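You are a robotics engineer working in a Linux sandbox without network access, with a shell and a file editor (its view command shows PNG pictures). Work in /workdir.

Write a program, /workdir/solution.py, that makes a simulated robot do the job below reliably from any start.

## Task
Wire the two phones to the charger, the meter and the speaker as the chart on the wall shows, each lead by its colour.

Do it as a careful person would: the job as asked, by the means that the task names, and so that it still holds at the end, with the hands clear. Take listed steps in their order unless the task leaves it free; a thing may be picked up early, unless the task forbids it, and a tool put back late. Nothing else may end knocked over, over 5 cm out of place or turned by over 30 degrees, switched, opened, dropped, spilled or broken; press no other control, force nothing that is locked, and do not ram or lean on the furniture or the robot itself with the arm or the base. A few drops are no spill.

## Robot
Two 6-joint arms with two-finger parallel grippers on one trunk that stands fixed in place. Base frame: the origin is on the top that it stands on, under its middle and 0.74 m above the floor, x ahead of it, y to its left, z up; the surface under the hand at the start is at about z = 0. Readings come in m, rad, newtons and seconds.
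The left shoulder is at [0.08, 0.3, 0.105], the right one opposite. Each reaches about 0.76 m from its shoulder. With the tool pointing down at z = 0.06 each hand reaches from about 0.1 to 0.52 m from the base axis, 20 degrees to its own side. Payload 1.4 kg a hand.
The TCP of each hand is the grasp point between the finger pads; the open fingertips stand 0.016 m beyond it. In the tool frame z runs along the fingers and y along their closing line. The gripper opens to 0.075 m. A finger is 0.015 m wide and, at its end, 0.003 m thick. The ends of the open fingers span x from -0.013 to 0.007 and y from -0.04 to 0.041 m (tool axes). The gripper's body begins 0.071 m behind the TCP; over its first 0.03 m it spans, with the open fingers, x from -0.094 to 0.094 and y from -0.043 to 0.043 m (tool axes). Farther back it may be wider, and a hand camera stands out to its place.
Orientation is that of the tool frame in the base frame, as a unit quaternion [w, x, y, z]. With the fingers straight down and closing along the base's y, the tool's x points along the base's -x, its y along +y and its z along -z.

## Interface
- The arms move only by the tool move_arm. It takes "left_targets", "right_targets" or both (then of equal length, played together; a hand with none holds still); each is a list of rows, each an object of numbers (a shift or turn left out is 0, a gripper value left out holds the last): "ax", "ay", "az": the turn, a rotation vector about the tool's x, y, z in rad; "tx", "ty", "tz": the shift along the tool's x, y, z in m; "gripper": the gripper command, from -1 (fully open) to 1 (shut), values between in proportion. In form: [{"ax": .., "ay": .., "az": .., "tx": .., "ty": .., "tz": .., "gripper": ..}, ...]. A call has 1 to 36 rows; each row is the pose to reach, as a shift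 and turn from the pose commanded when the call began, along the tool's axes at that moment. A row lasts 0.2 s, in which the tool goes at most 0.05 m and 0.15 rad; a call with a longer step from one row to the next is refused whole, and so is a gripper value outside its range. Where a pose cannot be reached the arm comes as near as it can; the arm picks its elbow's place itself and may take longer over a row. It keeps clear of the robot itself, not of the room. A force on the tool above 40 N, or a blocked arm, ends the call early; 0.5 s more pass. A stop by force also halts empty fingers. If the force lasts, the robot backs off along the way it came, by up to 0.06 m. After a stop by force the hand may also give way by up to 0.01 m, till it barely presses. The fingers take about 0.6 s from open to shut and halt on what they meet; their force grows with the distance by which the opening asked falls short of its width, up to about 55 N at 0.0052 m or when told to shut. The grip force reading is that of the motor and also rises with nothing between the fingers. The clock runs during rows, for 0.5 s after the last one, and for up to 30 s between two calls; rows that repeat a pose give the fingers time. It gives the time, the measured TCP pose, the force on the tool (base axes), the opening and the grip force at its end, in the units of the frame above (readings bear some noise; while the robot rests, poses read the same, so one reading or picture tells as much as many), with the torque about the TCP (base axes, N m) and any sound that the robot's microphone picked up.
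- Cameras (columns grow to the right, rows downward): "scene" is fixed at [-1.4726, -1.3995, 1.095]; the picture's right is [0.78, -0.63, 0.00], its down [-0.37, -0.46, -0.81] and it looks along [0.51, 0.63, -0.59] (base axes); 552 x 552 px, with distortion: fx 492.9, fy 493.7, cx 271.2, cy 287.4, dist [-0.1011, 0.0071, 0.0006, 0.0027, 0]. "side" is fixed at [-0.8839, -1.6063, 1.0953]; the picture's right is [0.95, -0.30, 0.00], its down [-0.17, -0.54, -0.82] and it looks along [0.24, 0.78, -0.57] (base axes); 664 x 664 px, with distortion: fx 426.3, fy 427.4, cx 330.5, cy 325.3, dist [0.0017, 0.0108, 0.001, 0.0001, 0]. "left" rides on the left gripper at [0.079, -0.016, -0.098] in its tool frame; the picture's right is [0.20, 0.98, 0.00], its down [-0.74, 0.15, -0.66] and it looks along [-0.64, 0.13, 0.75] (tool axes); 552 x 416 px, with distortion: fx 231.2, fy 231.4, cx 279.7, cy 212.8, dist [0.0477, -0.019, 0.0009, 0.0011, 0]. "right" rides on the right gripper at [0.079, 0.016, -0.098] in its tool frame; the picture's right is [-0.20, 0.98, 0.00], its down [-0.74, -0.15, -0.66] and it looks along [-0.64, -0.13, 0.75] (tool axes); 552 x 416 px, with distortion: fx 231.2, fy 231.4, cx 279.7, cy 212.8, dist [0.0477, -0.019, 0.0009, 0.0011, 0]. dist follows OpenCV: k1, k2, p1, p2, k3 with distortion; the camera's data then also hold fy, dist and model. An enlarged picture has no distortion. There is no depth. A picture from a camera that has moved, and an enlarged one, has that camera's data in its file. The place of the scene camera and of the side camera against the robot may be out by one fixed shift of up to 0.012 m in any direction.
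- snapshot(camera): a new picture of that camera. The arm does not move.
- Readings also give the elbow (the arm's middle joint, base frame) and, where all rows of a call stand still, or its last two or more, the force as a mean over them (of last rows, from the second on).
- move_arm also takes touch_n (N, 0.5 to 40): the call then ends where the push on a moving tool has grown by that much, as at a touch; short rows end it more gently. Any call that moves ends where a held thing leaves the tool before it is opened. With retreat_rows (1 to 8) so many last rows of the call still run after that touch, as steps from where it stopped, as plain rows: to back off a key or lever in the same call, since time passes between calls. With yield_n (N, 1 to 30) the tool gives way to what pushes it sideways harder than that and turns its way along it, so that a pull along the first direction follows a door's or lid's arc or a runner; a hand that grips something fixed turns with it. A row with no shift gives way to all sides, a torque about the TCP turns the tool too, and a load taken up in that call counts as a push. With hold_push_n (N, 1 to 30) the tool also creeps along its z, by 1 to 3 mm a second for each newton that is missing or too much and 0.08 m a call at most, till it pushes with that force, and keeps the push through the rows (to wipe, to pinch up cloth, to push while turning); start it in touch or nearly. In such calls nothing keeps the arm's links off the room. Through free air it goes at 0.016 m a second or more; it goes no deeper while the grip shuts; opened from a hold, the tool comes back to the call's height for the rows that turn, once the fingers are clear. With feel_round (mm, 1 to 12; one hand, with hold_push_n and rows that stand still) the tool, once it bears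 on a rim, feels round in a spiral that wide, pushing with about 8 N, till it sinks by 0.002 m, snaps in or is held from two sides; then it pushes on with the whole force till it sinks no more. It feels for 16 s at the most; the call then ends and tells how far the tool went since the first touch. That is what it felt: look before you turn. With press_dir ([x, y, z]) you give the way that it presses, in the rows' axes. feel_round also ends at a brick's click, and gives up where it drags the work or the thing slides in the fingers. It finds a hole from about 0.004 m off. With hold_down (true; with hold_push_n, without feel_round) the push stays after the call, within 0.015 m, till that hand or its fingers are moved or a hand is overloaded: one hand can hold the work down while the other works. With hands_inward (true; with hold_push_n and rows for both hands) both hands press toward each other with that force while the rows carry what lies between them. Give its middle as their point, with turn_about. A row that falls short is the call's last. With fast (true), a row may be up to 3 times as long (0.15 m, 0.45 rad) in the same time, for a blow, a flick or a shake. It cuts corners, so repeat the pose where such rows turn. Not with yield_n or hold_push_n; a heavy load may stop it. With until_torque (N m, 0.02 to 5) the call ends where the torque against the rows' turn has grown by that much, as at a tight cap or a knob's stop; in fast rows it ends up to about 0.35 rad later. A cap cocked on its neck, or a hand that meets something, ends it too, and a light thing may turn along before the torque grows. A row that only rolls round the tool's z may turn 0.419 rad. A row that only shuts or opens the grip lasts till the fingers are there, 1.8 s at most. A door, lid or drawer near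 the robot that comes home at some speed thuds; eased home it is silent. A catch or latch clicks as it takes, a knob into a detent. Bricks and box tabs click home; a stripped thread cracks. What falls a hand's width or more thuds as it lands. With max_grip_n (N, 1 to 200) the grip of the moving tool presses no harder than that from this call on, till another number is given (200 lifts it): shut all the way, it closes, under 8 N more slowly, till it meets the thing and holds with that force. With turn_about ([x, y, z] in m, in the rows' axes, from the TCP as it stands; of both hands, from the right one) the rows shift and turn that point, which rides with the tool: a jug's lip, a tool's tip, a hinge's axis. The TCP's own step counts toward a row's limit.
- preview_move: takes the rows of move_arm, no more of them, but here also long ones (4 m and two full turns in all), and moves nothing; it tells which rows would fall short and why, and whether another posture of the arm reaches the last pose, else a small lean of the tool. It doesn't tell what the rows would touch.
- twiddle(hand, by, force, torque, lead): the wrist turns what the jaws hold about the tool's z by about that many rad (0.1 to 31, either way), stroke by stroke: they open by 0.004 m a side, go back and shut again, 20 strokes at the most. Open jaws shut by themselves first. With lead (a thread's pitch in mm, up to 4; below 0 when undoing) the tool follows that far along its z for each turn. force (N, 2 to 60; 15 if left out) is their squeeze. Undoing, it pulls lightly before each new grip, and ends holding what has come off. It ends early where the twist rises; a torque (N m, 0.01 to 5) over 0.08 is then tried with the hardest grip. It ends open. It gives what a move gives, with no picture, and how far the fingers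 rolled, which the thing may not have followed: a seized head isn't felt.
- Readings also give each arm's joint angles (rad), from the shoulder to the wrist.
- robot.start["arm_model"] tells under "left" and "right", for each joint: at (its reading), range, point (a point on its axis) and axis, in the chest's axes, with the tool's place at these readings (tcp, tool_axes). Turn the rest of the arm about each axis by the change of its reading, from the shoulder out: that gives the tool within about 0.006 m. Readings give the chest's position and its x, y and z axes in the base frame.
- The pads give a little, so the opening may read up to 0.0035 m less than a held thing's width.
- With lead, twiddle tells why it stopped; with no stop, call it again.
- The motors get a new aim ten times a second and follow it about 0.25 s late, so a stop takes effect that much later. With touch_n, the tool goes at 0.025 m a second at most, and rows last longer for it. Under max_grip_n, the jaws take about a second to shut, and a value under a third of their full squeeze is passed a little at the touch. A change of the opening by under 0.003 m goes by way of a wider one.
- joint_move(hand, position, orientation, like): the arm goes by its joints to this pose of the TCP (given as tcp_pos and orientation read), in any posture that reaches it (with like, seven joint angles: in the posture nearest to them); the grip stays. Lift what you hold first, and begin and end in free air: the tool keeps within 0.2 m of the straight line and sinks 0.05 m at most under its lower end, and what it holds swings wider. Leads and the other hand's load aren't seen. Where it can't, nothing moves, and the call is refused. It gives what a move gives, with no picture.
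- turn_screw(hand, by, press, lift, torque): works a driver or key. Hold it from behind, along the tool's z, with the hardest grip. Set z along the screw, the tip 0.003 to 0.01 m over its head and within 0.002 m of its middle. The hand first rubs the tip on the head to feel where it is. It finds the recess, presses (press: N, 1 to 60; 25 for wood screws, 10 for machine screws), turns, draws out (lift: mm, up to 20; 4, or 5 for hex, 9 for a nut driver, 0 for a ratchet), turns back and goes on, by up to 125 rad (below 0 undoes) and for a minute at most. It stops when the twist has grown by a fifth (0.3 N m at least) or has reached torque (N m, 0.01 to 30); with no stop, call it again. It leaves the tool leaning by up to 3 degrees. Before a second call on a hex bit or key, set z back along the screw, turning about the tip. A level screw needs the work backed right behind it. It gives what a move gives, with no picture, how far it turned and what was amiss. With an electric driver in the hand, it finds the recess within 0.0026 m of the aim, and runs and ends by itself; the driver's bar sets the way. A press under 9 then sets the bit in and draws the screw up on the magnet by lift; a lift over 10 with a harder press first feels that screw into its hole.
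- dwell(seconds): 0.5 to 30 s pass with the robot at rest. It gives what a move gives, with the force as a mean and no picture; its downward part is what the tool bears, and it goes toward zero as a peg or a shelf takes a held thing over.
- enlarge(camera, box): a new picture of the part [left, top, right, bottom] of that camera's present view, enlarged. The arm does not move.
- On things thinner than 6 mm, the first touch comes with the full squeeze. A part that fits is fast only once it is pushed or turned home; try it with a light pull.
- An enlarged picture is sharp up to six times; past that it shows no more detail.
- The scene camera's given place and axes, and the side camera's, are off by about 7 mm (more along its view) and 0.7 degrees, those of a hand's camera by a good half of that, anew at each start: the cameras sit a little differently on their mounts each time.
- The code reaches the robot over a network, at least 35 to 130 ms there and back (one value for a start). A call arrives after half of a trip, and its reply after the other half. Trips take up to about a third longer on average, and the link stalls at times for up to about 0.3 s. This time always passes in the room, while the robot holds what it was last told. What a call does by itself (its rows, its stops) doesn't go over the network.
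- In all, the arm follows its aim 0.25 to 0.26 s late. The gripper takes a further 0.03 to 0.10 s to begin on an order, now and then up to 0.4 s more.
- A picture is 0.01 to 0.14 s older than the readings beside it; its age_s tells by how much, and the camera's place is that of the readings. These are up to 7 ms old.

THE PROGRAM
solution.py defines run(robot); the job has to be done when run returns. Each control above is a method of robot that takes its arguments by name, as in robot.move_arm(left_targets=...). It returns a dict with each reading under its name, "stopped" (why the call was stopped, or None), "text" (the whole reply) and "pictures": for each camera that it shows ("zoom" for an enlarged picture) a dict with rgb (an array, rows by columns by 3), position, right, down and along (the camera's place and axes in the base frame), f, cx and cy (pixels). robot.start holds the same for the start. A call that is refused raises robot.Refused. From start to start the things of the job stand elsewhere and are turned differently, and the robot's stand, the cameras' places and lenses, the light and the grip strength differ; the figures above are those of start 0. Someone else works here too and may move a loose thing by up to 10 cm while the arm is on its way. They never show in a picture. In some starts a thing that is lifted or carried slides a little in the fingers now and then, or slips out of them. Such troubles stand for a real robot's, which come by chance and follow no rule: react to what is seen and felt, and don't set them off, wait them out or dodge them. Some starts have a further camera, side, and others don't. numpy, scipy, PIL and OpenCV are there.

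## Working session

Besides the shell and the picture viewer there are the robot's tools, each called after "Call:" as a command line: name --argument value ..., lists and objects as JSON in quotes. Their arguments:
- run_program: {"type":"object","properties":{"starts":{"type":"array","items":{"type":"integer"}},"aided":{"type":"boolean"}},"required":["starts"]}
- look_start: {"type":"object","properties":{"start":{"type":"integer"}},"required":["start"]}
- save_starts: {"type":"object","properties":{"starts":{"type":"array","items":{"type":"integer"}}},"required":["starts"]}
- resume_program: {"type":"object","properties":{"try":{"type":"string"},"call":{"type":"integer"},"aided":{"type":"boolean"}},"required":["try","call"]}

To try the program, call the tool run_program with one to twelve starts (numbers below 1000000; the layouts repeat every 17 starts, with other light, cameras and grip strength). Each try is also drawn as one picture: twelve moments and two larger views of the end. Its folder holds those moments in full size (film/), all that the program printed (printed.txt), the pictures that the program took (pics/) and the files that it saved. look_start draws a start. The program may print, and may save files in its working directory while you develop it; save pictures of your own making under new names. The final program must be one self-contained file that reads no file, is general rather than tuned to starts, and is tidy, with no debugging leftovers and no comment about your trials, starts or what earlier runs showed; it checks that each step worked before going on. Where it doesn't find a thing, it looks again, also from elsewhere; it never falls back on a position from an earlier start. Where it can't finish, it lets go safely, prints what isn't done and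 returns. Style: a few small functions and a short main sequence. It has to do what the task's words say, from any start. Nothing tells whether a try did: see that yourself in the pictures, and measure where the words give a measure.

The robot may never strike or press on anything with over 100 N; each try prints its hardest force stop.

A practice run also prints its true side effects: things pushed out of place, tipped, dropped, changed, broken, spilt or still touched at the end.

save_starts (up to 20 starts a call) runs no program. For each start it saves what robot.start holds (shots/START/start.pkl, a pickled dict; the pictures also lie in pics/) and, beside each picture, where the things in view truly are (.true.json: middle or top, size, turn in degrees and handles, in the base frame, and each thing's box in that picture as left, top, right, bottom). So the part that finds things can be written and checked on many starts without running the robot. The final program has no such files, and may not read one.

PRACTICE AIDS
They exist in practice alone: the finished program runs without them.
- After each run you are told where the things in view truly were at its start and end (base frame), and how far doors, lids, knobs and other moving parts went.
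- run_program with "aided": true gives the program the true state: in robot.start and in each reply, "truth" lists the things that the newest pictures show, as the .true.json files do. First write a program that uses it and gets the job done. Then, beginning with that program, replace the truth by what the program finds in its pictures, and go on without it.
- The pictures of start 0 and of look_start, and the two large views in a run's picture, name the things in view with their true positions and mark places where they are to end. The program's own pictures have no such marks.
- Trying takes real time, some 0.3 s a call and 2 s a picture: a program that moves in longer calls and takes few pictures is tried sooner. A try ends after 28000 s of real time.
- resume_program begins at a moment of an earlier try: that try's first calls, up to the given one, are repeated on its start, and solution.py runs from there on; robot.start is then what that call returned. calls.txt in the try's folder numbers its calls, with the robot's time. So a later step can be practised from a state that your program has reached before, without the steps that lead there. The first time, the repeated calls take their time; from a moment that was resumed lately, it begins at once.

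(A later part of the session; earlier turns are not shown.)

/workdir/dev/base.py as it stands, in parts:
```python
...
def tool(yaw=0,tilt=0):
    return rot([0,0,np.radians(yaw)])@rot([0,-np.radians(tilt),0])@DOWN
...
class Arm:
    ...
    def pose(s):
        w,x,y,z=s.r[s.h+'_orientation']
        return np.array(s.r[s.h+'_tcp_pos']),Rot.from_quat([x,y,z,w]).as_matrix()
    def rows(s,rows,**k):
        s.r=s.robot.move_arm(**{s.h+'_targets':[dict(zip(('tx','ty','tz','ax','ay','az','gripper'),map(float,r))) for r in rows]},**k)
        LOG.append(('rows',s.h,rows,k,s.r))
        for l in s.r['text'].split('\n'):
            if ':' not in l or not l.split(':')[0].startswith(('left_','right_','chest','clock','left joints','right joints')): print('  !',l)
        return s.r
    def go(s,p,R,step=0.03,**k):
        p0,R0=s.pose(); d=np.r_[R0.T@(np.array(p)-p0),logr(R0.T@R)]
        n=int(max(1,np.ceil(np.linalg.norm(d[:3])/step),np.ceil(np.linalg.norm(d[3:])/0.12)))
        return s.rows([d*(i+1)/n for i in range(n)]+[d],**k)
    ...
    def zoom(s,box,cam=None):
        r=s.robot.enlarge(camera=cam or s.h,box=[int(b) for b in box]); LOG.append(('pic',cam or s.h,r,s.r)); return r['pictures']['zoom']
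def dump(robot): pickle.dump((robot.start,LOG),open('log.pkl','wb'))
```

View /workdir/tmp/a.png

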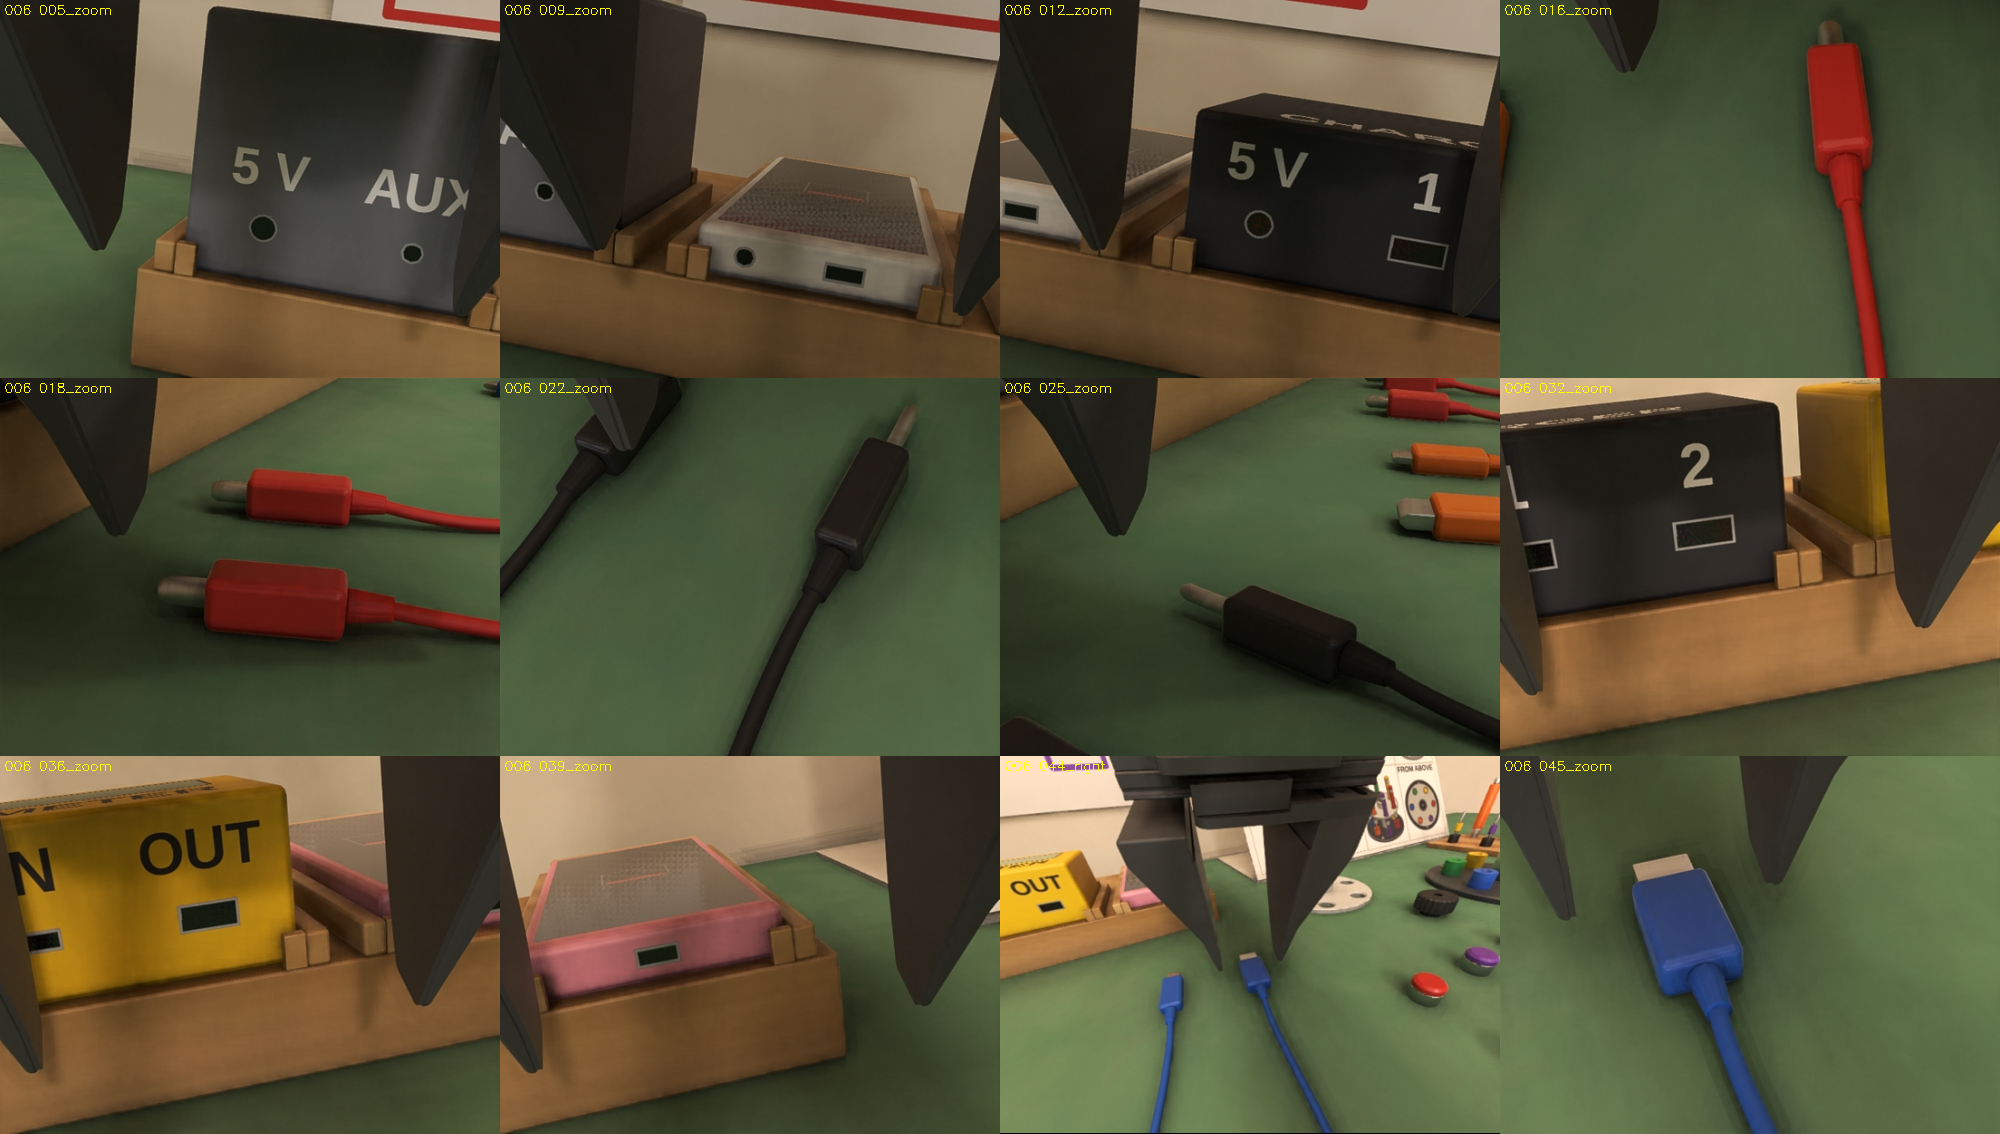

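```bash
cd /workdir; cat > tmp/pnp.py <<'E'
import json,cv2,numpy as np,sys,glob
sys.path.insert(0,'tmp')
# detect socket holes as dark blobs in the zooms to get a first geometry
def load(f):
    c=json.load(open(f[:-4]+'.json')); c['rgb']=cv2.imread(f)[:,:,::-1].copy(); return c
for f in sorted(glob.glob('runs/006_start0/pics/*zoom.png')):
    c=load(f); print(f[-12:],c['rgb'].shape,c['f'],c['cx'],c['cy'],c['position'])
E
python3 tmp/pnp.py | head -8
cat > tmp/crop.py <<'E'
import sys,cv2,numpy as np
f=sys.argv[1]; im=np.rot90(cv2.imread(f),2); x0,y0,x1,y1=map(int,sys.argv[2:6]); s=int(sys.argv[6])
im=im[y0:y1,x0:x1]; im=(255*(im/255.)**0.7).astype(np.uint8)
cv2.imwrite('tmp/a.png',cv2.resize(im,None,fx=s,fy=s,interpolation=cv2.INTER_NEAREST))
E
python3 tmp/crop.py runs/006_start0/pics/009_zoom.png 170 230 430 380 5
```

```text
004_zoom.png (417, 552, 3) 251.7 276.8 191.0 [0.3025, 0.1697, 0.0928]
005_zoom.png (417, 552, 3) 714.1 245.0 194.3 [0.3025, 0.1697, 0.0928]
008_zoom.png (417, 552, 3) 251.7 276.8 191.0 [0.3055, 0.0703, 0.0932]
009_zoom.png (417, 552, 3) 714.1 245.0 194.3 [0.3055, 0.0703, 0.0932]
011_zoom.png (417, 552, 3) 251.7 276.8 191.0 [0.3055, -0.0219, 0.0945]
012_zoom.png (417, 552, 3) 714.1 245.0 194.3 [0.3054, -0.0219, 0.0946]
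016_zoom.png (417, 552, 3) 917.9 157.4 406.4 [0.306, -0.0372, 0.1458]
018_zoom.png (417, 552, 3) 857.2 183.8 307.1 [0.3505, 0.1016, 0.0773]
```

View /workdir/tmp/a.png

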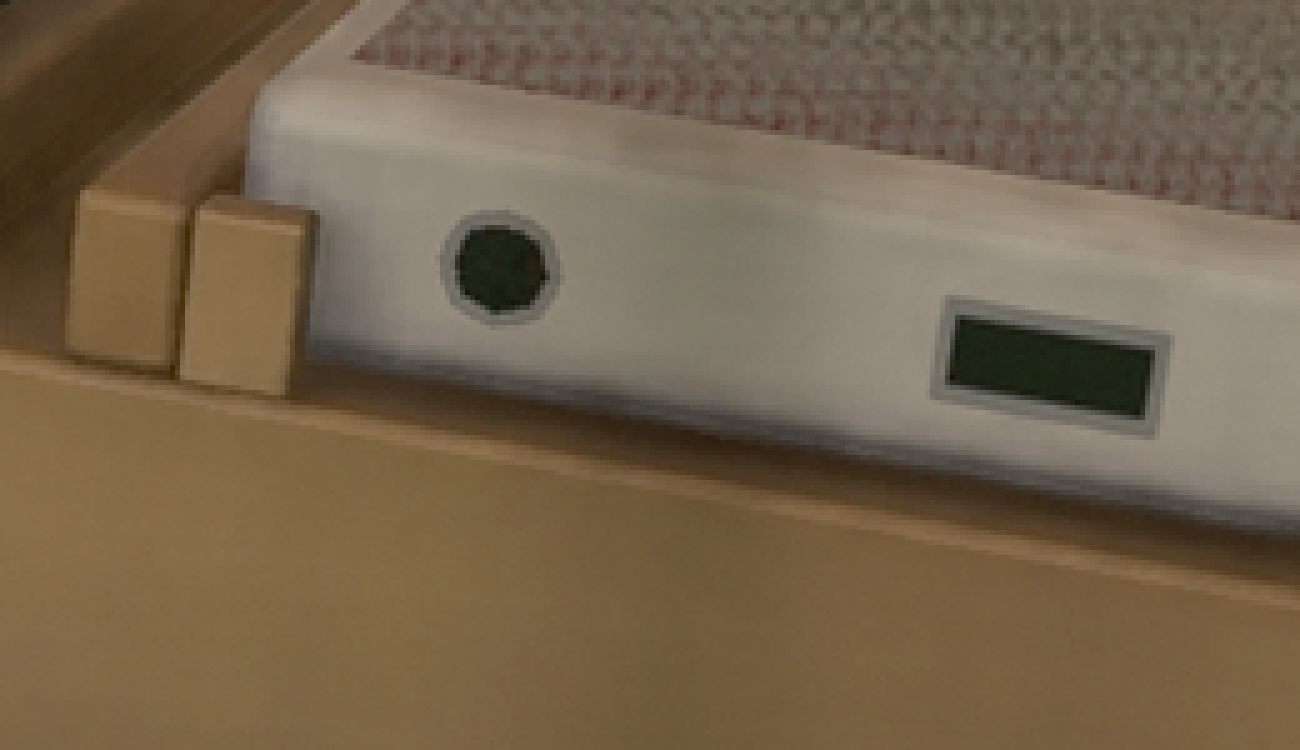

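```bash
cd /workdir; cat > tmp/col.py <<'E'
import json,cv2,numpy as np,glob,pickle
import collections
S=collections.defaultdict(list)
def table(rgb):
    hsv=cv2.cvtColor(rgb,cv2.COLOR_RGB2HSV); m=(hsv[...,0]>33)&(hsv[...,0]<85)&(hsv[...,1]>55)&(hsv[...,2]>30)
    return np.median(rgb[m],0),m.mean()
for s in range(17):
    d=pickle.load(open(f'shots/{s}/start.pkl','rb'))
    o=[]
    for h in ('left','right'):
        rgb=d['pictures'][h]['rgb']; g,fr=table(rgb); o.append((g.astype(int).tolist(),round(float(fr),2),np.median(rgb[385:,250:350].reshape(-1,3),0).astype(int).tolist()))
    print(s,o)
E
python3 tmp/col.py
cat > tmp/col2.py <<'E'
import json,cv2,numpy as np,glob
fs=glob.glob('runs/005*/pics/0[01][2679]_*.png')+glob.glob('runs/005*/pics/014*.png')+glob.glob('shots/*/pics/000_left.png')+glob.glob('shots/*/pics/000_right.png')
H=np.zeros((2,400,720))
for f in fs:
    rgb=cv2.imread(f)[:,:,::-1].astype(np.float32)/255
    hsv=cv2.cvtColor(rgb,cv2.COLOR_RGB2HSV); m=(hsv[...,0]>66)&(hsv[...,0]<170)&(hsv[...,1]>.2)&(hsv[...,2]>.12)
    if m.mean()<.05: continue
    g=np.median(rgb[m],0)
    flat=cv2.morphologyEx(rgb,cv2.MORPH_GRADIENT,np.ones((3,3))).max(2)<0.12
    for k,im in enumerate((rgb,rgb*np.float32([.30,.42,.27]/g))):
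        hsv=cv2.cvtColor(im,cv2.COLOR_RGB2HSV); ok=flat&(hsv[...,2]>.15)
        H[k]+=np.histogram2d(hsv[ok][:,1],(hsv[ok][:,0]+120)%360,bins=(400,720),range=((0,1),(0,360)))[0]
o=[]
for k in range(2):
    a=np.log1p(cv2.GaussianBlur(H[k],(0,0),1.5)*5); a=cv2.applyColorMap((a/a.max()*255).astype(np.uint8),cv2.COLORMAP_TURBO)
    for h in range(0,360,30): cv2.putText(a,str((h-120)%360),(h*2,10),0,.4,(255,255,255)); a[:,h*2]//=2
    for s in range(0,400,40): cv2.putText(a,str(s/400),(690,s),0,.4,(255,255,255)); a[s]//=2
    o.append(a)
cv2.imwrite('tmp/a.png',np.hstack(o))
E
python3 tmp/col2.py
```

```text
0 [([70, 86, 56], 0.52, [26, 23, 20]), ([113, 133, 85], 0.49, [63, 56, 47])]
1 [([83, 106, 70], 0.51, [27, 23, 19]), ([99, 124, 84], 0.42, [34, 30, 26])]
2 [([109, 136, 90], 0.48, [58, 54, 49]), ([82, 105, 70], 0.43, [42, 39, 36])]
3 [([91, 116, 78], 0.55, [35, 30, 26]), ([101, 123, 83], 0.47, [52, 44, 36])]
4 [([88, 104, 70], 0.51, [28, 22, 18]), ([84, 107, 73], 0.42, [34, 31, 27])]
5 [([88, 107, 74], 0.49, [37, 31, 27]), ([89, 107, 69], 0.46, [47, 39, 32])]
6 [([88, 110, 71], 0.45, [30, 27, 22]), ([71, 94, 61], 0.36, [42, 40, 34])]
7 [([102, 131, 87], 0.5, [53, 50, 44]), ([79, 105, 73], 0.4, [40, 39, 36])]
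8 [([96, 123, 81], 0.53, [37, 34, 29]), ([82, 103, 67], 0.39, [44, 40, 35])]
9 [([79, 99, 65], 0.49, [41, 35, 27]), ([80, 98, 64], 0.41, [47, 39, 31])]
10 [([100, 115, 72], 0.43, [35, 27, 21]), ([27, 38, 23], 0.24, [11, 9, 7])]
11 [([119, 150, 98], 0.41, [43, 38, 33]), ([97, 127, 83], 0.33, [41, 38, 34])]
12 [([70, 90, 58], 0.46, [27, 24, 19]), ([80, 106, 70], 0.37, [31, 29, 25])]
13 [([84, 104, 68], 0.5, [56, 51, 46]), ([72, 98, 68], 0.43, [42, 41, 38])]
14 [([94, 120, 79], 0.54, [35, 33, 29]), ([85, 111, 75], 0.46, [29, 28, 26])]
15 [([72, 94, 66], 0.51, [52, 49, 44]), ([81, 110, 78], 0.47, [65, 66, 63])]
16 [([79, 100, 67], 0.55, [49, 45, 38]), ([101, 124, 82], 0.44, [54, 46, 39])]
```

View /workdir/tmp/a.png

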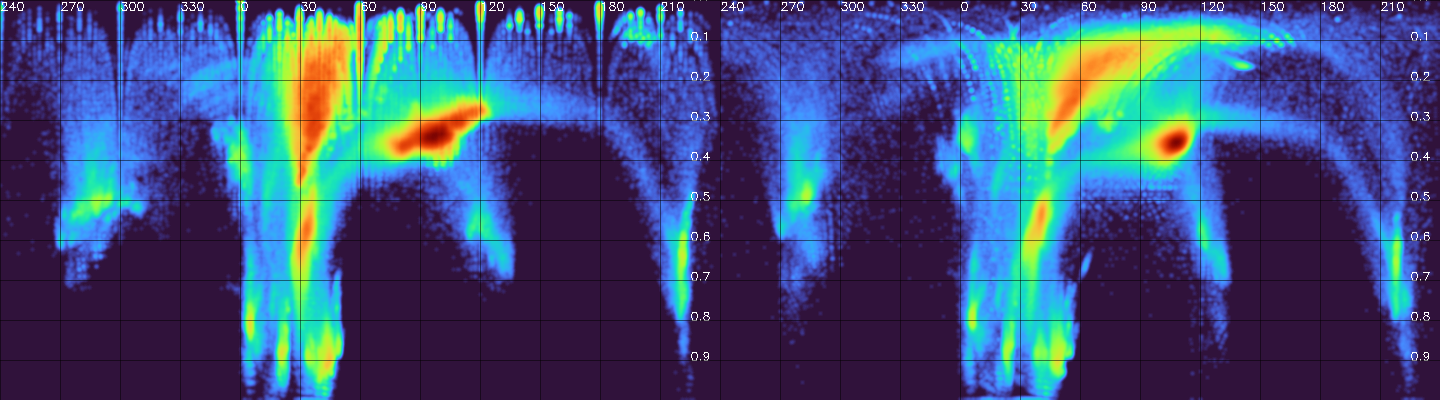

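```bash
cd /workdir; cat > dev/vis0.py <<'E'
import numpy as np, cv2
from scipy.spatial.transform import Rotation
def rot(v): return Rotation.from_rotvec(v).as_matrix()
def unrot(R): return Rotation.from_matrix(R).as_rotvec()
def unit(v): return v/(np.linalg.norm(v,axis=-1,keepdims=True)+1e-12)
def dot(a,b): return (a*b).sum(-1)
def frame(R=np.eye(3),p=(0,0,0)):
    T=np.eye(4); T[:3,:3]=R; T[:3,3]=p; return T
def apply(T,P): return np.asarray(P)@T[:3,:3].T+T[:3,3]
inv=np.linalg.inv
# name: hue middle, hue half-width, saturation low, high
TINTS={'red':(4,9,.6,1.1),'orange':(20.5,6,.7,1.1),'yellow':(41,12,.68,1.1),'wood':(30,8,.44,.72),
 'green':(100,38,.2,.48),'pink':(355,18,.22,.52),'purple':(285,30,.35,.8),'blue':(218,16,.42,1.),'grey':(0,200,-.1,.3),'any':(0,200,-1,2)}
NAMES=list(TINTS); TT=np.array([TINTS[n] for n in NAMES],np.float32)
def likeness(hsv,k):
    h,w,lo,hi=np.moveaxis(TT[k],-1,0)
    d=np.abs((hsv[...,0]-h+180)%360-180)
    return np.clip((w-d)/6+.5,0,1)*np.clip(np.minimum(hsv[...,1]-lo,hi-hsv[...,1])/.1+.5,0,1)
class Pic:
    def __init__(s,c):
        s.rgb=c['rgb'].astype(np.float32)/255
        s.T=frame(Rotation.from_matrix(np.array([c['right'],c['down'],c['along']]).T).as_matrix(),c['position'])
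        s.f=c['f']; s.c=np.array([c['cx'],c['cy']]); 
        if 'dist' in c:
            K=np.array([[c['f'],0,c['cx']],[0,c['fy'],c['cy']],[0,0,1]]); K2=K.copy(); K2[1,1]=c['f']
            s.rgb=cv2.undistort(s.rgb,K,np.array(c['dist'],float),None,K2)
        s.soft=cv2.GaussianBlur(s.rgb,(0,0),.7); s.hsv=cv2.cvtColor(s.soft,cv2.COLOR_RGB2HSV)
        s.free=np.ones(s.rgb.shape[:2],np.float32)
    def px(s,Pc): return s.c+s.f*Pc[...,:2]/np.maximum(Pc[...,2:],1e-3)
def peek(im,uv):
    uv=uv.astype(np.float32); sh=uv.shape[:-1]
    if uv.ndim==2: uv=uv[:,None]
    return cv2.remap(im,uv[...,0],uv[...,1],cv2.INTER_LINEAR).reshape(sh+im.shape[2:])
# an outline sample: P(3) n1(3) n2(3) r inside outside weight tag
def box(lo,hi,r,inside,outside='any',w=1,step=.003,keep=lambda n:True,tag=0):
    lo=np.array(lo)+r; hi=np.array(hi)-r; E=np.eye(3); out=[]
    for a in range(3):
        b,c=(a+1)%3,(a+2)%3
        k=int(round((hi[a]-lo[a])/step))
        for sb in(-1,1):
            for sc in(-1,1):
                if not keep(sb*E[b]+sc*E[c]): continue
                for t in (np.arange(k)+.5)/max(k,1):
                    P=np.where(sb*E[b]+sc*E[c]+E[a]>0,hi,lo); P[a]=lo[a]+t*(hi[a]-lo[a])
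                    out.append([*P,*(sb*E[b]),*(sc*E[c]),r,NAMES.index(inside),NAMES.index(outside),w,tag])
    return np.array(out).reshape(-1,14)
def mark(corners,normal,inside,outside,k,w=1,tag=0):
    C=np.array(corners); n=np.array(normal,float); out=[]
    for A,B in zip(C,np.roll(C,-1,0)):
        o=unit(np.cross(B-A,n)); o*=np.sign(o@(A-C.mean(0)))
        for t in (np.arange(k)+1)/(k+1):
            out.append([*(A+t*(B-A)),*n,*unit(-n+.01*o),0,NAMES.index(inside),NAMES.index(outside),w,tag])
    return np.array(out)
def hidden(P,eye,solids):
    d=(eye-P)[:,None]; d=np.where(np.abs(d)<1e-9,1e-9,d)
    a=(solids[:,0]-P[:,None])/d; b=(solids[:,1]-P[:,None])/d
    return (np.maximum(np.minimum(a,b).max(2),.005)<np.minimum(np.maximum(a,b).min(2),1)).any(1)
def outline(M,X,solids=None):
    """X: model -> camera. points and outward normals in the camera frame"""
    eye=inv(X)[:3,3]; P,n1,n2=M[:,:3],M[:,3:6],M[:,6:9]
    v=unit(P-eye); m=unit(np.cross(np.cross(n1,n2),v)); m*=np.sign(dot(m,n1+n2))[:,None]
    P=P+M[:,9:10]*m; ok=dot(n1,v)*dot(n2,v)<0
    if solids is not None: ok&=~hidden(P+m*.0005,eye,solids)
    return apply(X,P),m@X[:3,:3].T,ok
def search(pic,M,P,m,reach):
    uv=pic.px(P); n=unit(m[:,:2]); L=int(np.clip(reach*pic.f/np.median(P[:,2]),2,40))+3
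    s=np.arange(-L,L+1.); line=uv[:,None]+s[:,None]*n[:,None]
    t=n[:,None,::-1]*[1,-1]
    col=(peek(pic.soft,line)+peek(pic.soft,line+1.5*t)+peek(pic.soft,line-1.5*t))/3
    hsv=cv2.cvtColor(col,cv2.COLOR_RGB2HSV)
    a=likeness(hsv,M[:,10:11].astype(int)); b=likeness(hsv,M[:,11:12].astype(int))
    d=col[:,2:]-col[:,:-2]; g=np.linalg.norm(d,axis=2)
    dark=M[:,13]>=100
    g[dark]=np.maximum(d[dark].sum(2),0)/1.7
    own=(M[:,10]<NAMES.index('grey'))[:,None]
    gate=a[:,:-6]*b[:,6:]*np.where(own,1-.9*a[:,6:],1)
    free=peek(pic.free,line)
    gg=g[:,2:-2]; sc=gg*gate*(gg>=g[:,1:-3])*(gg>=g[:,3:-1])*(free[:,:-6]*free[:,6:]>.99)
    sc=np.sqrt(sc/(col[:,3:-3].max(2)+.1))*np.exp(-.5*(s[3:-3]/(L-2))**2)
    j=sc.argmax(1); i=np.arange(len(j)); y0,y1,y2=g[i,j+1],g[i,j+2],g[i,j+3]
    off=s[3:-3][j]+np.clip(.5*(y0-y2)/(y0-2*y1+y2-1e-9),-.5,.5)
    return uv+off[:,None]*n,np.clip(sc[i,j]/.15-1,0,1)
def match(M,T,pics,reach,solids):
    out=[]
    for pic in pics:
        P,m,ok=outline(M,inv(pic.T)@T,solids)
        ok&=(P[:,2]>.03)&(peek(pic.free,pic.px(P))>.99)
        if ok.sum()<3: continue
        uv,w=search(pic,M[ok],P[ok],m[ok],reach)
        out.append((pic,np.nonzero(ok)[0],uv,w))
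    return out
def fit(M,T0,sigma,pics,reaches,solids=None,pivot=None,T=None):
    """T: model -> base. sigma: prior on shift and turn (model axes) about pivot"""
    T=T0.copy() if T is None else T.copy(); pivot=np.zeros(3) if pivot is None else pivot
    for reach in reaches:
        found=match(M,T,pics,reach,solids)
        for it in range(6):
            D=inv(T0)@T; e0=np.r_[apply(D,pivot)-pivot,unrot(D[:3,:3])]
            H=np.diag(1/np.array(sigma)**2); b=-H@e0; res=[]
            for pic,idx,uv,w in found:
                X=inv(pic.T)@T; P,m,_=outline(M[idx],X); k=np.linalg.norm(m[:,:2],axis=1)
                e=dot(uv-pic.px(P),m[:,:2])/k; mm=m@X[:3,:3]
                J=np.c_[mm,np.cross(M[idx,:3]-pivot,mm)]*(pic.f/P[:,2]/k)[:,None]
                sg=np.maximum(.5,reach*pic.f/P[:,2]*(.6 if it<2 else .3 if it<4 else .15))
                ww=w*M[idx,12]/(1+(e/sg)**2)**2/sg**2*.3
                H+=J.T@(J*ww[:,None]); b+=J.T@(ww*e); res.append(e)
            d=np.linalg.solve(H,b); R=rot(d[3:]); T=T@frame(R,d[:3]+pivot-R@pivot)
    return T,found,res,inv(H)
def draw(pic,M,T,found=None,solids=None,s=2):
    im=cv2.resize((pic.rgb**.8*255*(.6+.4*pic.free[...,None])).astype(np.uint8)[:,:,::-1],None,fx=s,fy=s,interpolation=cv2.INTER_CUBIC)
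    P,m,ok=outline(M,inv(pic.T)@T,solids)
    def pt(u): return tuple(int(v) for v in np.clip((u+.5)*s*16-8,-1e6,1e6))
    for f in found or []:
        if f[0] is pic:
            for u,w in zip(f[2],f[3]):
                if w>0: cv2.circle(im,pt(u),24,(0,0,255),-1,cv2.LINE_AA,4)
    for u in pic.px(P[ok&(P[:,2]>.02)]): cv2.circle(im,pt(u),16,(255,255,0),-1,cv2.LINE_AA,4)
    return np.ascontiguousarray(np.rot90(im,2))
E
cat > dev/geo0.py <<'E'
from vis0 import *
G=dict(sx=-.005,syl=.227,syr=-.306,sr=.001,r_spk=.003,r_ph=.003,r_chg=.003,r_met=.003,
 y0=.195,y1=.155,y2=.099,y3=.070,y4=.003,y5=-.04,y6=-.083,y7=-.145,y8=-.187,y9=-.263,
 z0=.044,z1=.044,z2=.0375,z3=.0375,z4=.044,z5=.044,z6=.044,z7=.044,z8=.044,z9=.0375,
 Bw=.003,Jw=.002,Cw=.0046,Ch=.0016,Aw=.0063,Ah=.0026,scx=.003,scy=.003,scz=.0452,scb=.003,xs=0.0,
 dx0=.025,dx1=.053,dy=.032)
KIND='BJJCBAACAC'
DEV=[(.175,.084,.070,.072,'grey','r_spk'),(.078,.066,.135,.015,'any','r_ph'),(-.04,.126,.09,.044,'grey','r_chg'),(-.166,.084,.06,.044,'yellow','r_met'),(-.263,.066,.135,.015,'pink','r_ph')]
def model(g):
    M=[];S=[]
    M.append(box([-.005,-.305,0],[.14,.227,.03],0,'wood','green',step=.005,keep=lambda n:n[0]<0 and n[2]<=0,tag=1))
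    m=M[0]; m[:,0]=g['sx']+g['sr']; m[:,9]=g['sr']; m[m[:,1]>.2269,1]=g['syl']-g['sr']; m[m[:,1]<-.3049,1]=g['syr']+g['sr']; m[m[:,2]<1e-6,2]=g.get('sz',0)+g['sr']
    S.append([[-.004,-.304,0],[.14,.226,.029]])
    for i,(y,w,d,h,c,r) in enumerate(DEV):
        lo=np.array([0,y-w/2,.03]);hi=np.array([d,y+w/2,.03+h])
        if c!='any':
            b=box(lo,hi,.003,c,keep=lambda n:n[2]>=0,tag=10+i,step=.004)
            b[:,:3]+=(b[:,3:6]+b[:,6:9])*(.003-g[r]); b[:,9]=g[r]; M.append(b[b[:,2]>.04])
        S.append([lo+.0012,hi-.0012])
        if h<.02:
            x0,x1,yy,z=g['scx'],d-g['scb'],w/2-g['scy'],g['scz']
            M.append(mark([[x0,y-yy,z],[x0,y+yy,z],[x1,y+yy,z],[x1,y-yy,z]],[0,0,1],'grey','pink' if c=='pink' else 'any',14,tag=20+i))
    for i,k in enumerate(KIND):
        c=np.array([g['xs'],g[f'y{i}'],g[f'z{i}']])
        if k in 'BJ':
            a=np.arange(12)*np.pi/6; M.append(mark(c+g[k+'w']/np.cos(np.pi/12)*np.c_[0*a,np.cos(a),np.sin(a)],[-1,0,0],'any','any',1,tag=100+i))
        else:
            M.append(mark(c+np.array([[0,-1,-1],[0,1,-1],[0,1,1],[0,-1,1]])*[0,g[k+'w'],g[k+'h']],[-1,0,0],'any','any',4,tag=100+i))
    return np.vstack(M),np.array(S)
def surface():
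    P=[];K=[]
    def patch(x,ys,zs,c):
        for y in ys:
            for z in zs: P.append([x,y,z]);K.append(NAMES.index(c))
    ys=np.linspace(-.3,.22,30)
    patch(-.005,ys,[.003,.026],'wood'); patch(-.009,ys,[0],'green'); patch(-.02,ys,[0],'green'); patch(-.005,[.232,-.311],[.005,.01,.015],'green')
    for y,w,d,h,c,r in DEV:
        if c!='any': patch(0,y+np.linspace(-.42,.42,6)*w,.03+h*np.array([.15,.55,.92] if h>.02 else [.3,.8]),c)
        else: patch(0,y+np.linspace(-.42,.42,6)*w,[.034,.043],'grey')
    return np.array(P),np.array(K)
SP,SK=surface()
def coarse(pic,T0,sigma,pivot,n=600,its=10):
    rng=np.random.default_rng(0); mu=np.zeros(6); sigma=np.array(sigma); C=np.diag(sigma**2)
    maps=np.stack([(likeness(pic.hsv,k)-.5)*pic.free for k in range(len(NAMES))])
    H,W=pic.free.shape
    for it in range(its):
        if it%3==0: 
            b=[6,3,1.5,1][it//3]*pic.f/250; mp=np.stack([np.pad(cv2.GaussianBlur(m,(0,0),b),1,constant_values=.05) for m in maps])
        d=rng.multivariate_normal(mu,C,n*(4 if it==0 else 1)); R=rot(d[:,3:])
        P=(SP-pivot)@R.transpose(0,2,1)+pivot+d[:,None,:3]
        uv=np.rint(pic.px(apply(inv(pic.T)@T0,P))).astype(int)
        sc=mp[SK,np.clip(uv[...,1]+1,0,H+1),np.clip(uv[...,0]+1,0,W+1)].sum(1)-.3*((d/sigma)**2).sum(1)
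        e=d[np.argsort(-sc)[:n//12]]; C=.75*(e-mu).T@(e-mu)/len(e)+.25*C*.5; mu=e.mean(0)
    R=rot(mu[3:]); return T0@frame(R,mu[:3]+pivot-R@pivot),sc.max()
def fingers(pic,tool,width):
    X=inv(pic.T)@tool; h=width/2
    for s in(-1,1):
        pts=np.array([[x,s*(h+y),z] for x,y,z in [(-.008,-.003,.02),(.008,-.003,.02),(.008,.006,.02),(-.008,.006,.02),(.026,-.003,-.055),(.026,.032,-.055),(-.026,-.003,-.06),(-.026,.032,-.06),(.026,-.003,-.075),(.026,.035,-.075)]])
        cv2.fillConvexPoly(pic.free,cv2.convexHull(np.rint(pic.px(apply(X,pts))).astype(np.int32)),0)
    pts=np.array([[x,y,z] for x in(-.04,.035) for y in(-.065,.065) for z in(-.062,-.085)])
    cv2.fillConvexPoly(pic.free,cv2.convexHull(np.rint(pic.px(apply(X,pts))).astype(np.int32)),0)
def tool_of(r,h):
    w,x,y,z=r[h+'_orientation']; return frame(Rotation.from_quat([x,y,z,w]).as_matrix(),r[h+'_tcp_pos'])
def views(run):
    import pickle
    start,log=pickle.load(open(run+'/log.pkl','rb')); out=[]; last=None
    for e in log:
        if e[0]=='pic' and e[1] in('left','right'):
            p=Pic(list(e[2]['pictures'].values())[0]); fingers(p,tool_of(e[3],e[1]),e[3][e[1]+'_width'])
            if last is e[3]: out[-1][2].append(p)
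            else: out.append((e[1],e[3],[p]))
            last=e[3]
    return start,out
E
cat > dev/t1.py <<'E'
from geo0 import *
import time
st,V=views('runs/006_start0'); M,S=model(G); ims=[]
for h,r,pics in V:
    if len(pics)<2 or pics[0].f>300 or r[h+'_width']<.07: continue
    T0=frame(p=[.464,0,0]); piv=np.array(r[h+'_tcp_pos'])-T0[:3,3]; t=time.time()
    T,sc=coarse(pics[0],T0,[.008]*3+[.05]*3,piv); t1=time.time()
    T,found,res,C=fit(M,T,[.01]*3+[.05]*3,pics,[.005,.003,.002],S,piv)
    D=inv(T0)@T; print(h,round(sc,1),np.round((apply(D,piv)-piv)*1000,1),np.round(np.degrees(unrot(D[:3,:3])),2),t1-t,time.time()-t1)
    ims.append(draw(pics[0],M,T,found,S))
cv2.imwrite('tmp/a.png',np.vstack([np.hstack([ims[0],ims[2]]),np.hstack([ims[3],ims[5]])])[::1,::1])
E
PYTHONPATH=dev python3 dev/t1.py
```

```text
Traceback (most recent call last):
  File "/workdir/dev/t1.py", line 1, in <module>
    from geo0 import *
  File "/workdir/dev/geo0.py", line 1, in <module>
    from vis0 import *
  File "/workdir/dev/vis0.py", line 1, in <module>
    import numpy as np, cv2
ModuleNotFoundError: No module named 'cv2'
```

View /workdir/tmp/a.png

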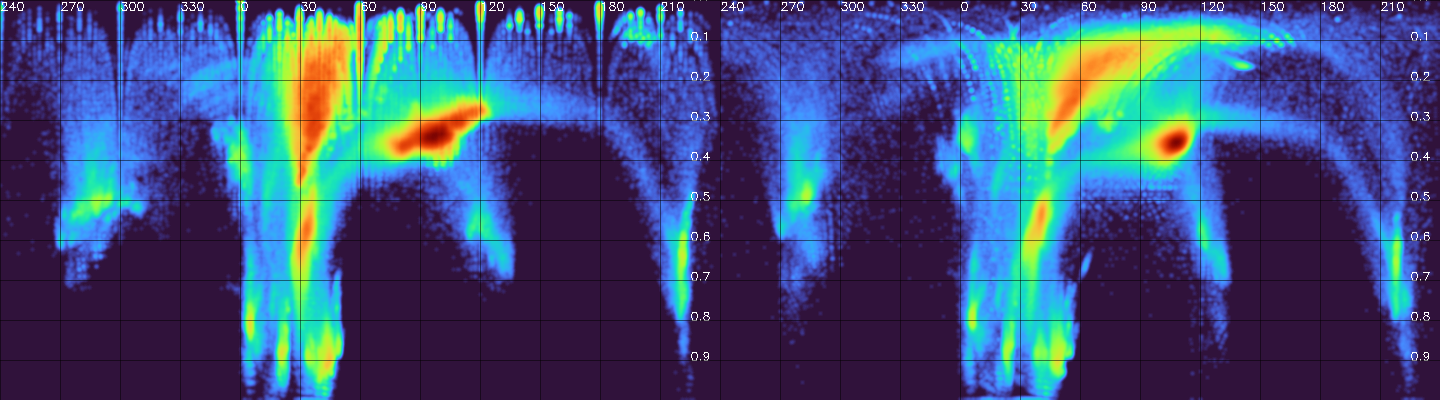

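```bash
cd /workdir; python3 dev/t1.py
```

```text
left 41.6 [ 1.7 -2.  -1.7] [1.63 0.59 1.88] 0.3223557472229004 0.027199506759643555
left 52.3 [ 7.9 -0.  -2.7] [1.57 1.4  1.71] 0.3286612033843994 0.030745744705200195
left 65.1 [6.  2.3 0.2] [0.96 1.91 0.5 ] 0.27302026748657227 0.03007221221923828
right 49.0 [-7.2 10.9 20.5] [ 1.26 -0.09  2.21] 0.2725565433502197 0.026145458221435547
right 42.6 [-3.4  5.6 19.8] [-0.67  0.23  0.8 ] 0.2666459083557129 0.02685832977294922
right 37.0 [-0.8  1.  16.1] [-2.95 -2.33 -0.9 ] 0.3417541980743408 0.04882049560546875
```

View /workdir/tmp/a.png

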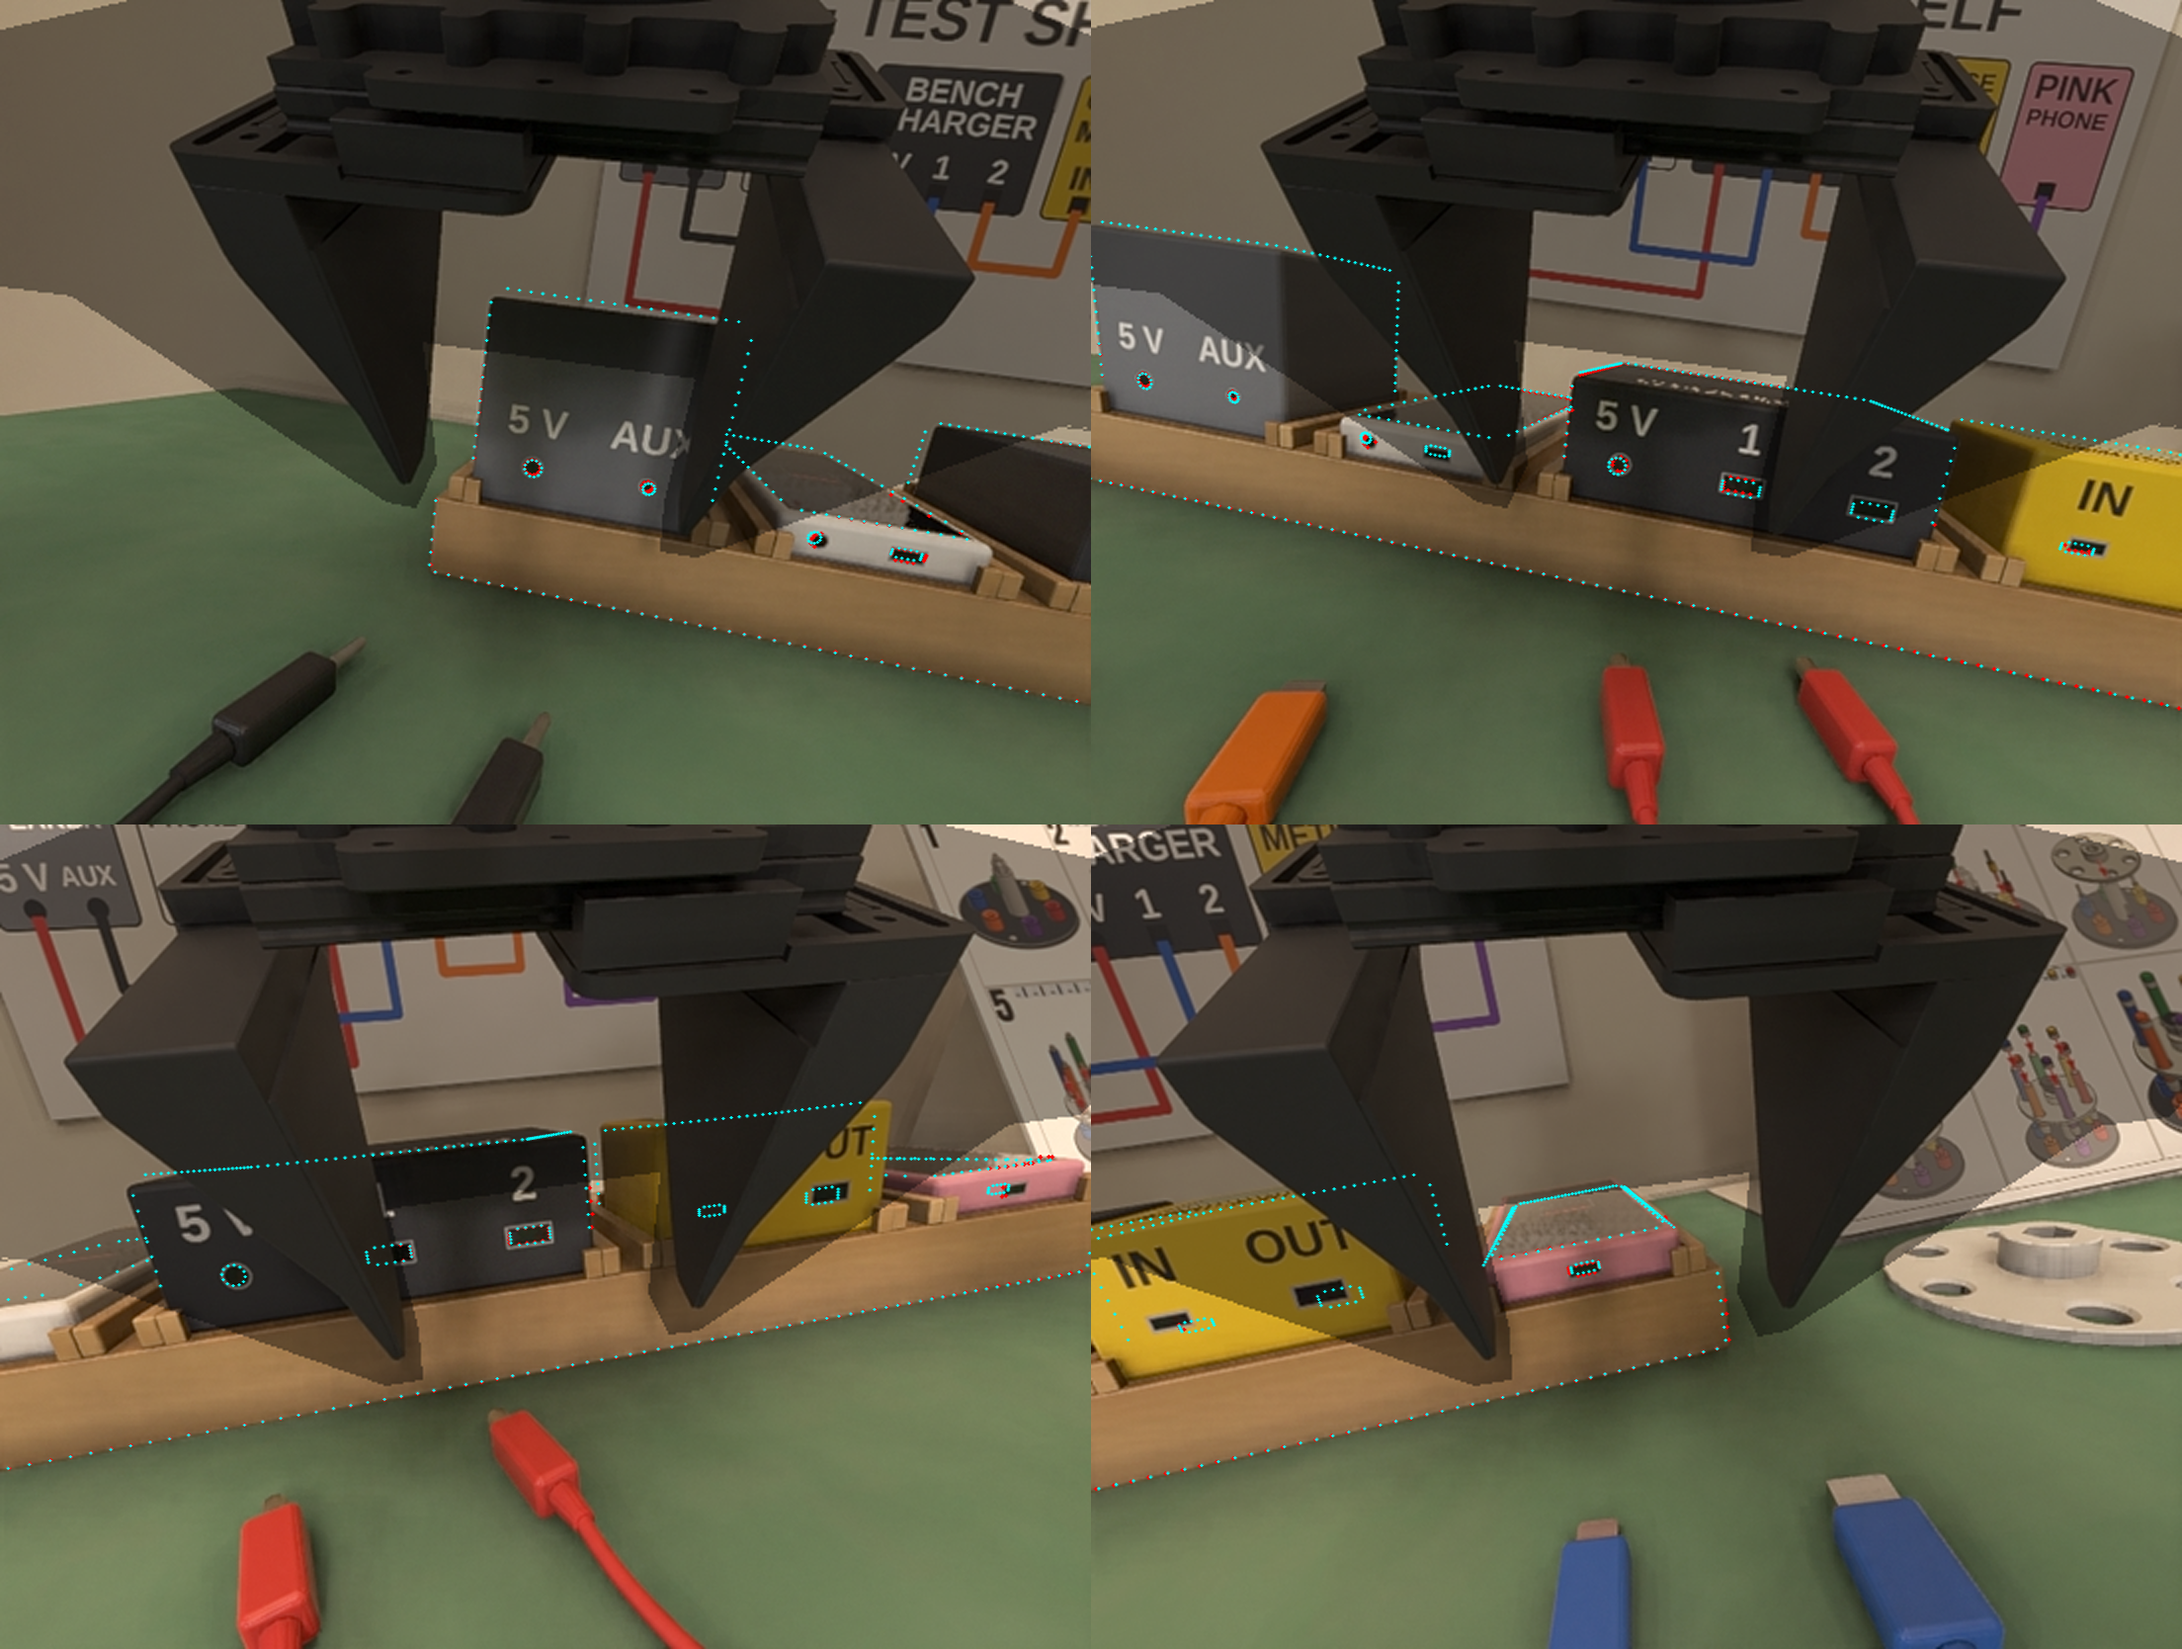

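```bash
cd /workdir; cat > dev/e4.py <<'E'
def run(robot):
    L=Arm(robot,'left'); Rr=Arm(robot,'right')
    T={t['name']:t for t in robot.start['truth']}
    y0=T['test speaker']['centre'][1]-0.175; x0=T['test speaker']['centre'][0]-0.035
    rng=np.random.default_rng(1)
    for A,s in ((L,1),(Rr,-1)):
        A.go([0.36,s*0.25,0.2],tool(0,40)); A.go([0.36,s*0.2,0.3],tool(0,80))
        for g in (1,0.6,0.,-1):
            A.rows([[0]*6+[g]]); A.zoom([20,30,540,416])
        A.go([0.36,s*0.2,0.2],tool(0,40))
        lo,hi=(max(0,y0-0.25),y0+0.18) if s>0 else (y0-0.25,0.0)
        for i in range(14):
            y=lo+(hi-lo)*rng.random(); 
            A.go([x0-rng.uniform(.05,.15),y,rng.uniform(.075,.14)],tool(rng.uniform(-30,30),rng.uniform(15,40))); A.zoom([90,30,470,318])
        y=y0+0.07 if s>0 else min(y0-.17,-0.02)
        A.go([x0-.05,y,.08],tool(0,22)); A.zoom([110,50,450,306])
        for ax in (1,0,2):
            for d in (1,1,1,1,-1,-1,-1,-1,-1,-1,1,1):
                v=np.zeros(3); v[ax]=d*.0015
                A.rows([np.r_[A.pose()[1].T@v,0,0,0]]*2); A.zoom([110,50,450,306])
        A.go([0.30,s*0.35,0.14],tool(0,20))
    dump(robot)
E
cat dev/base.py dev/e4.py > solution.py
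```

```text
(no output)
```

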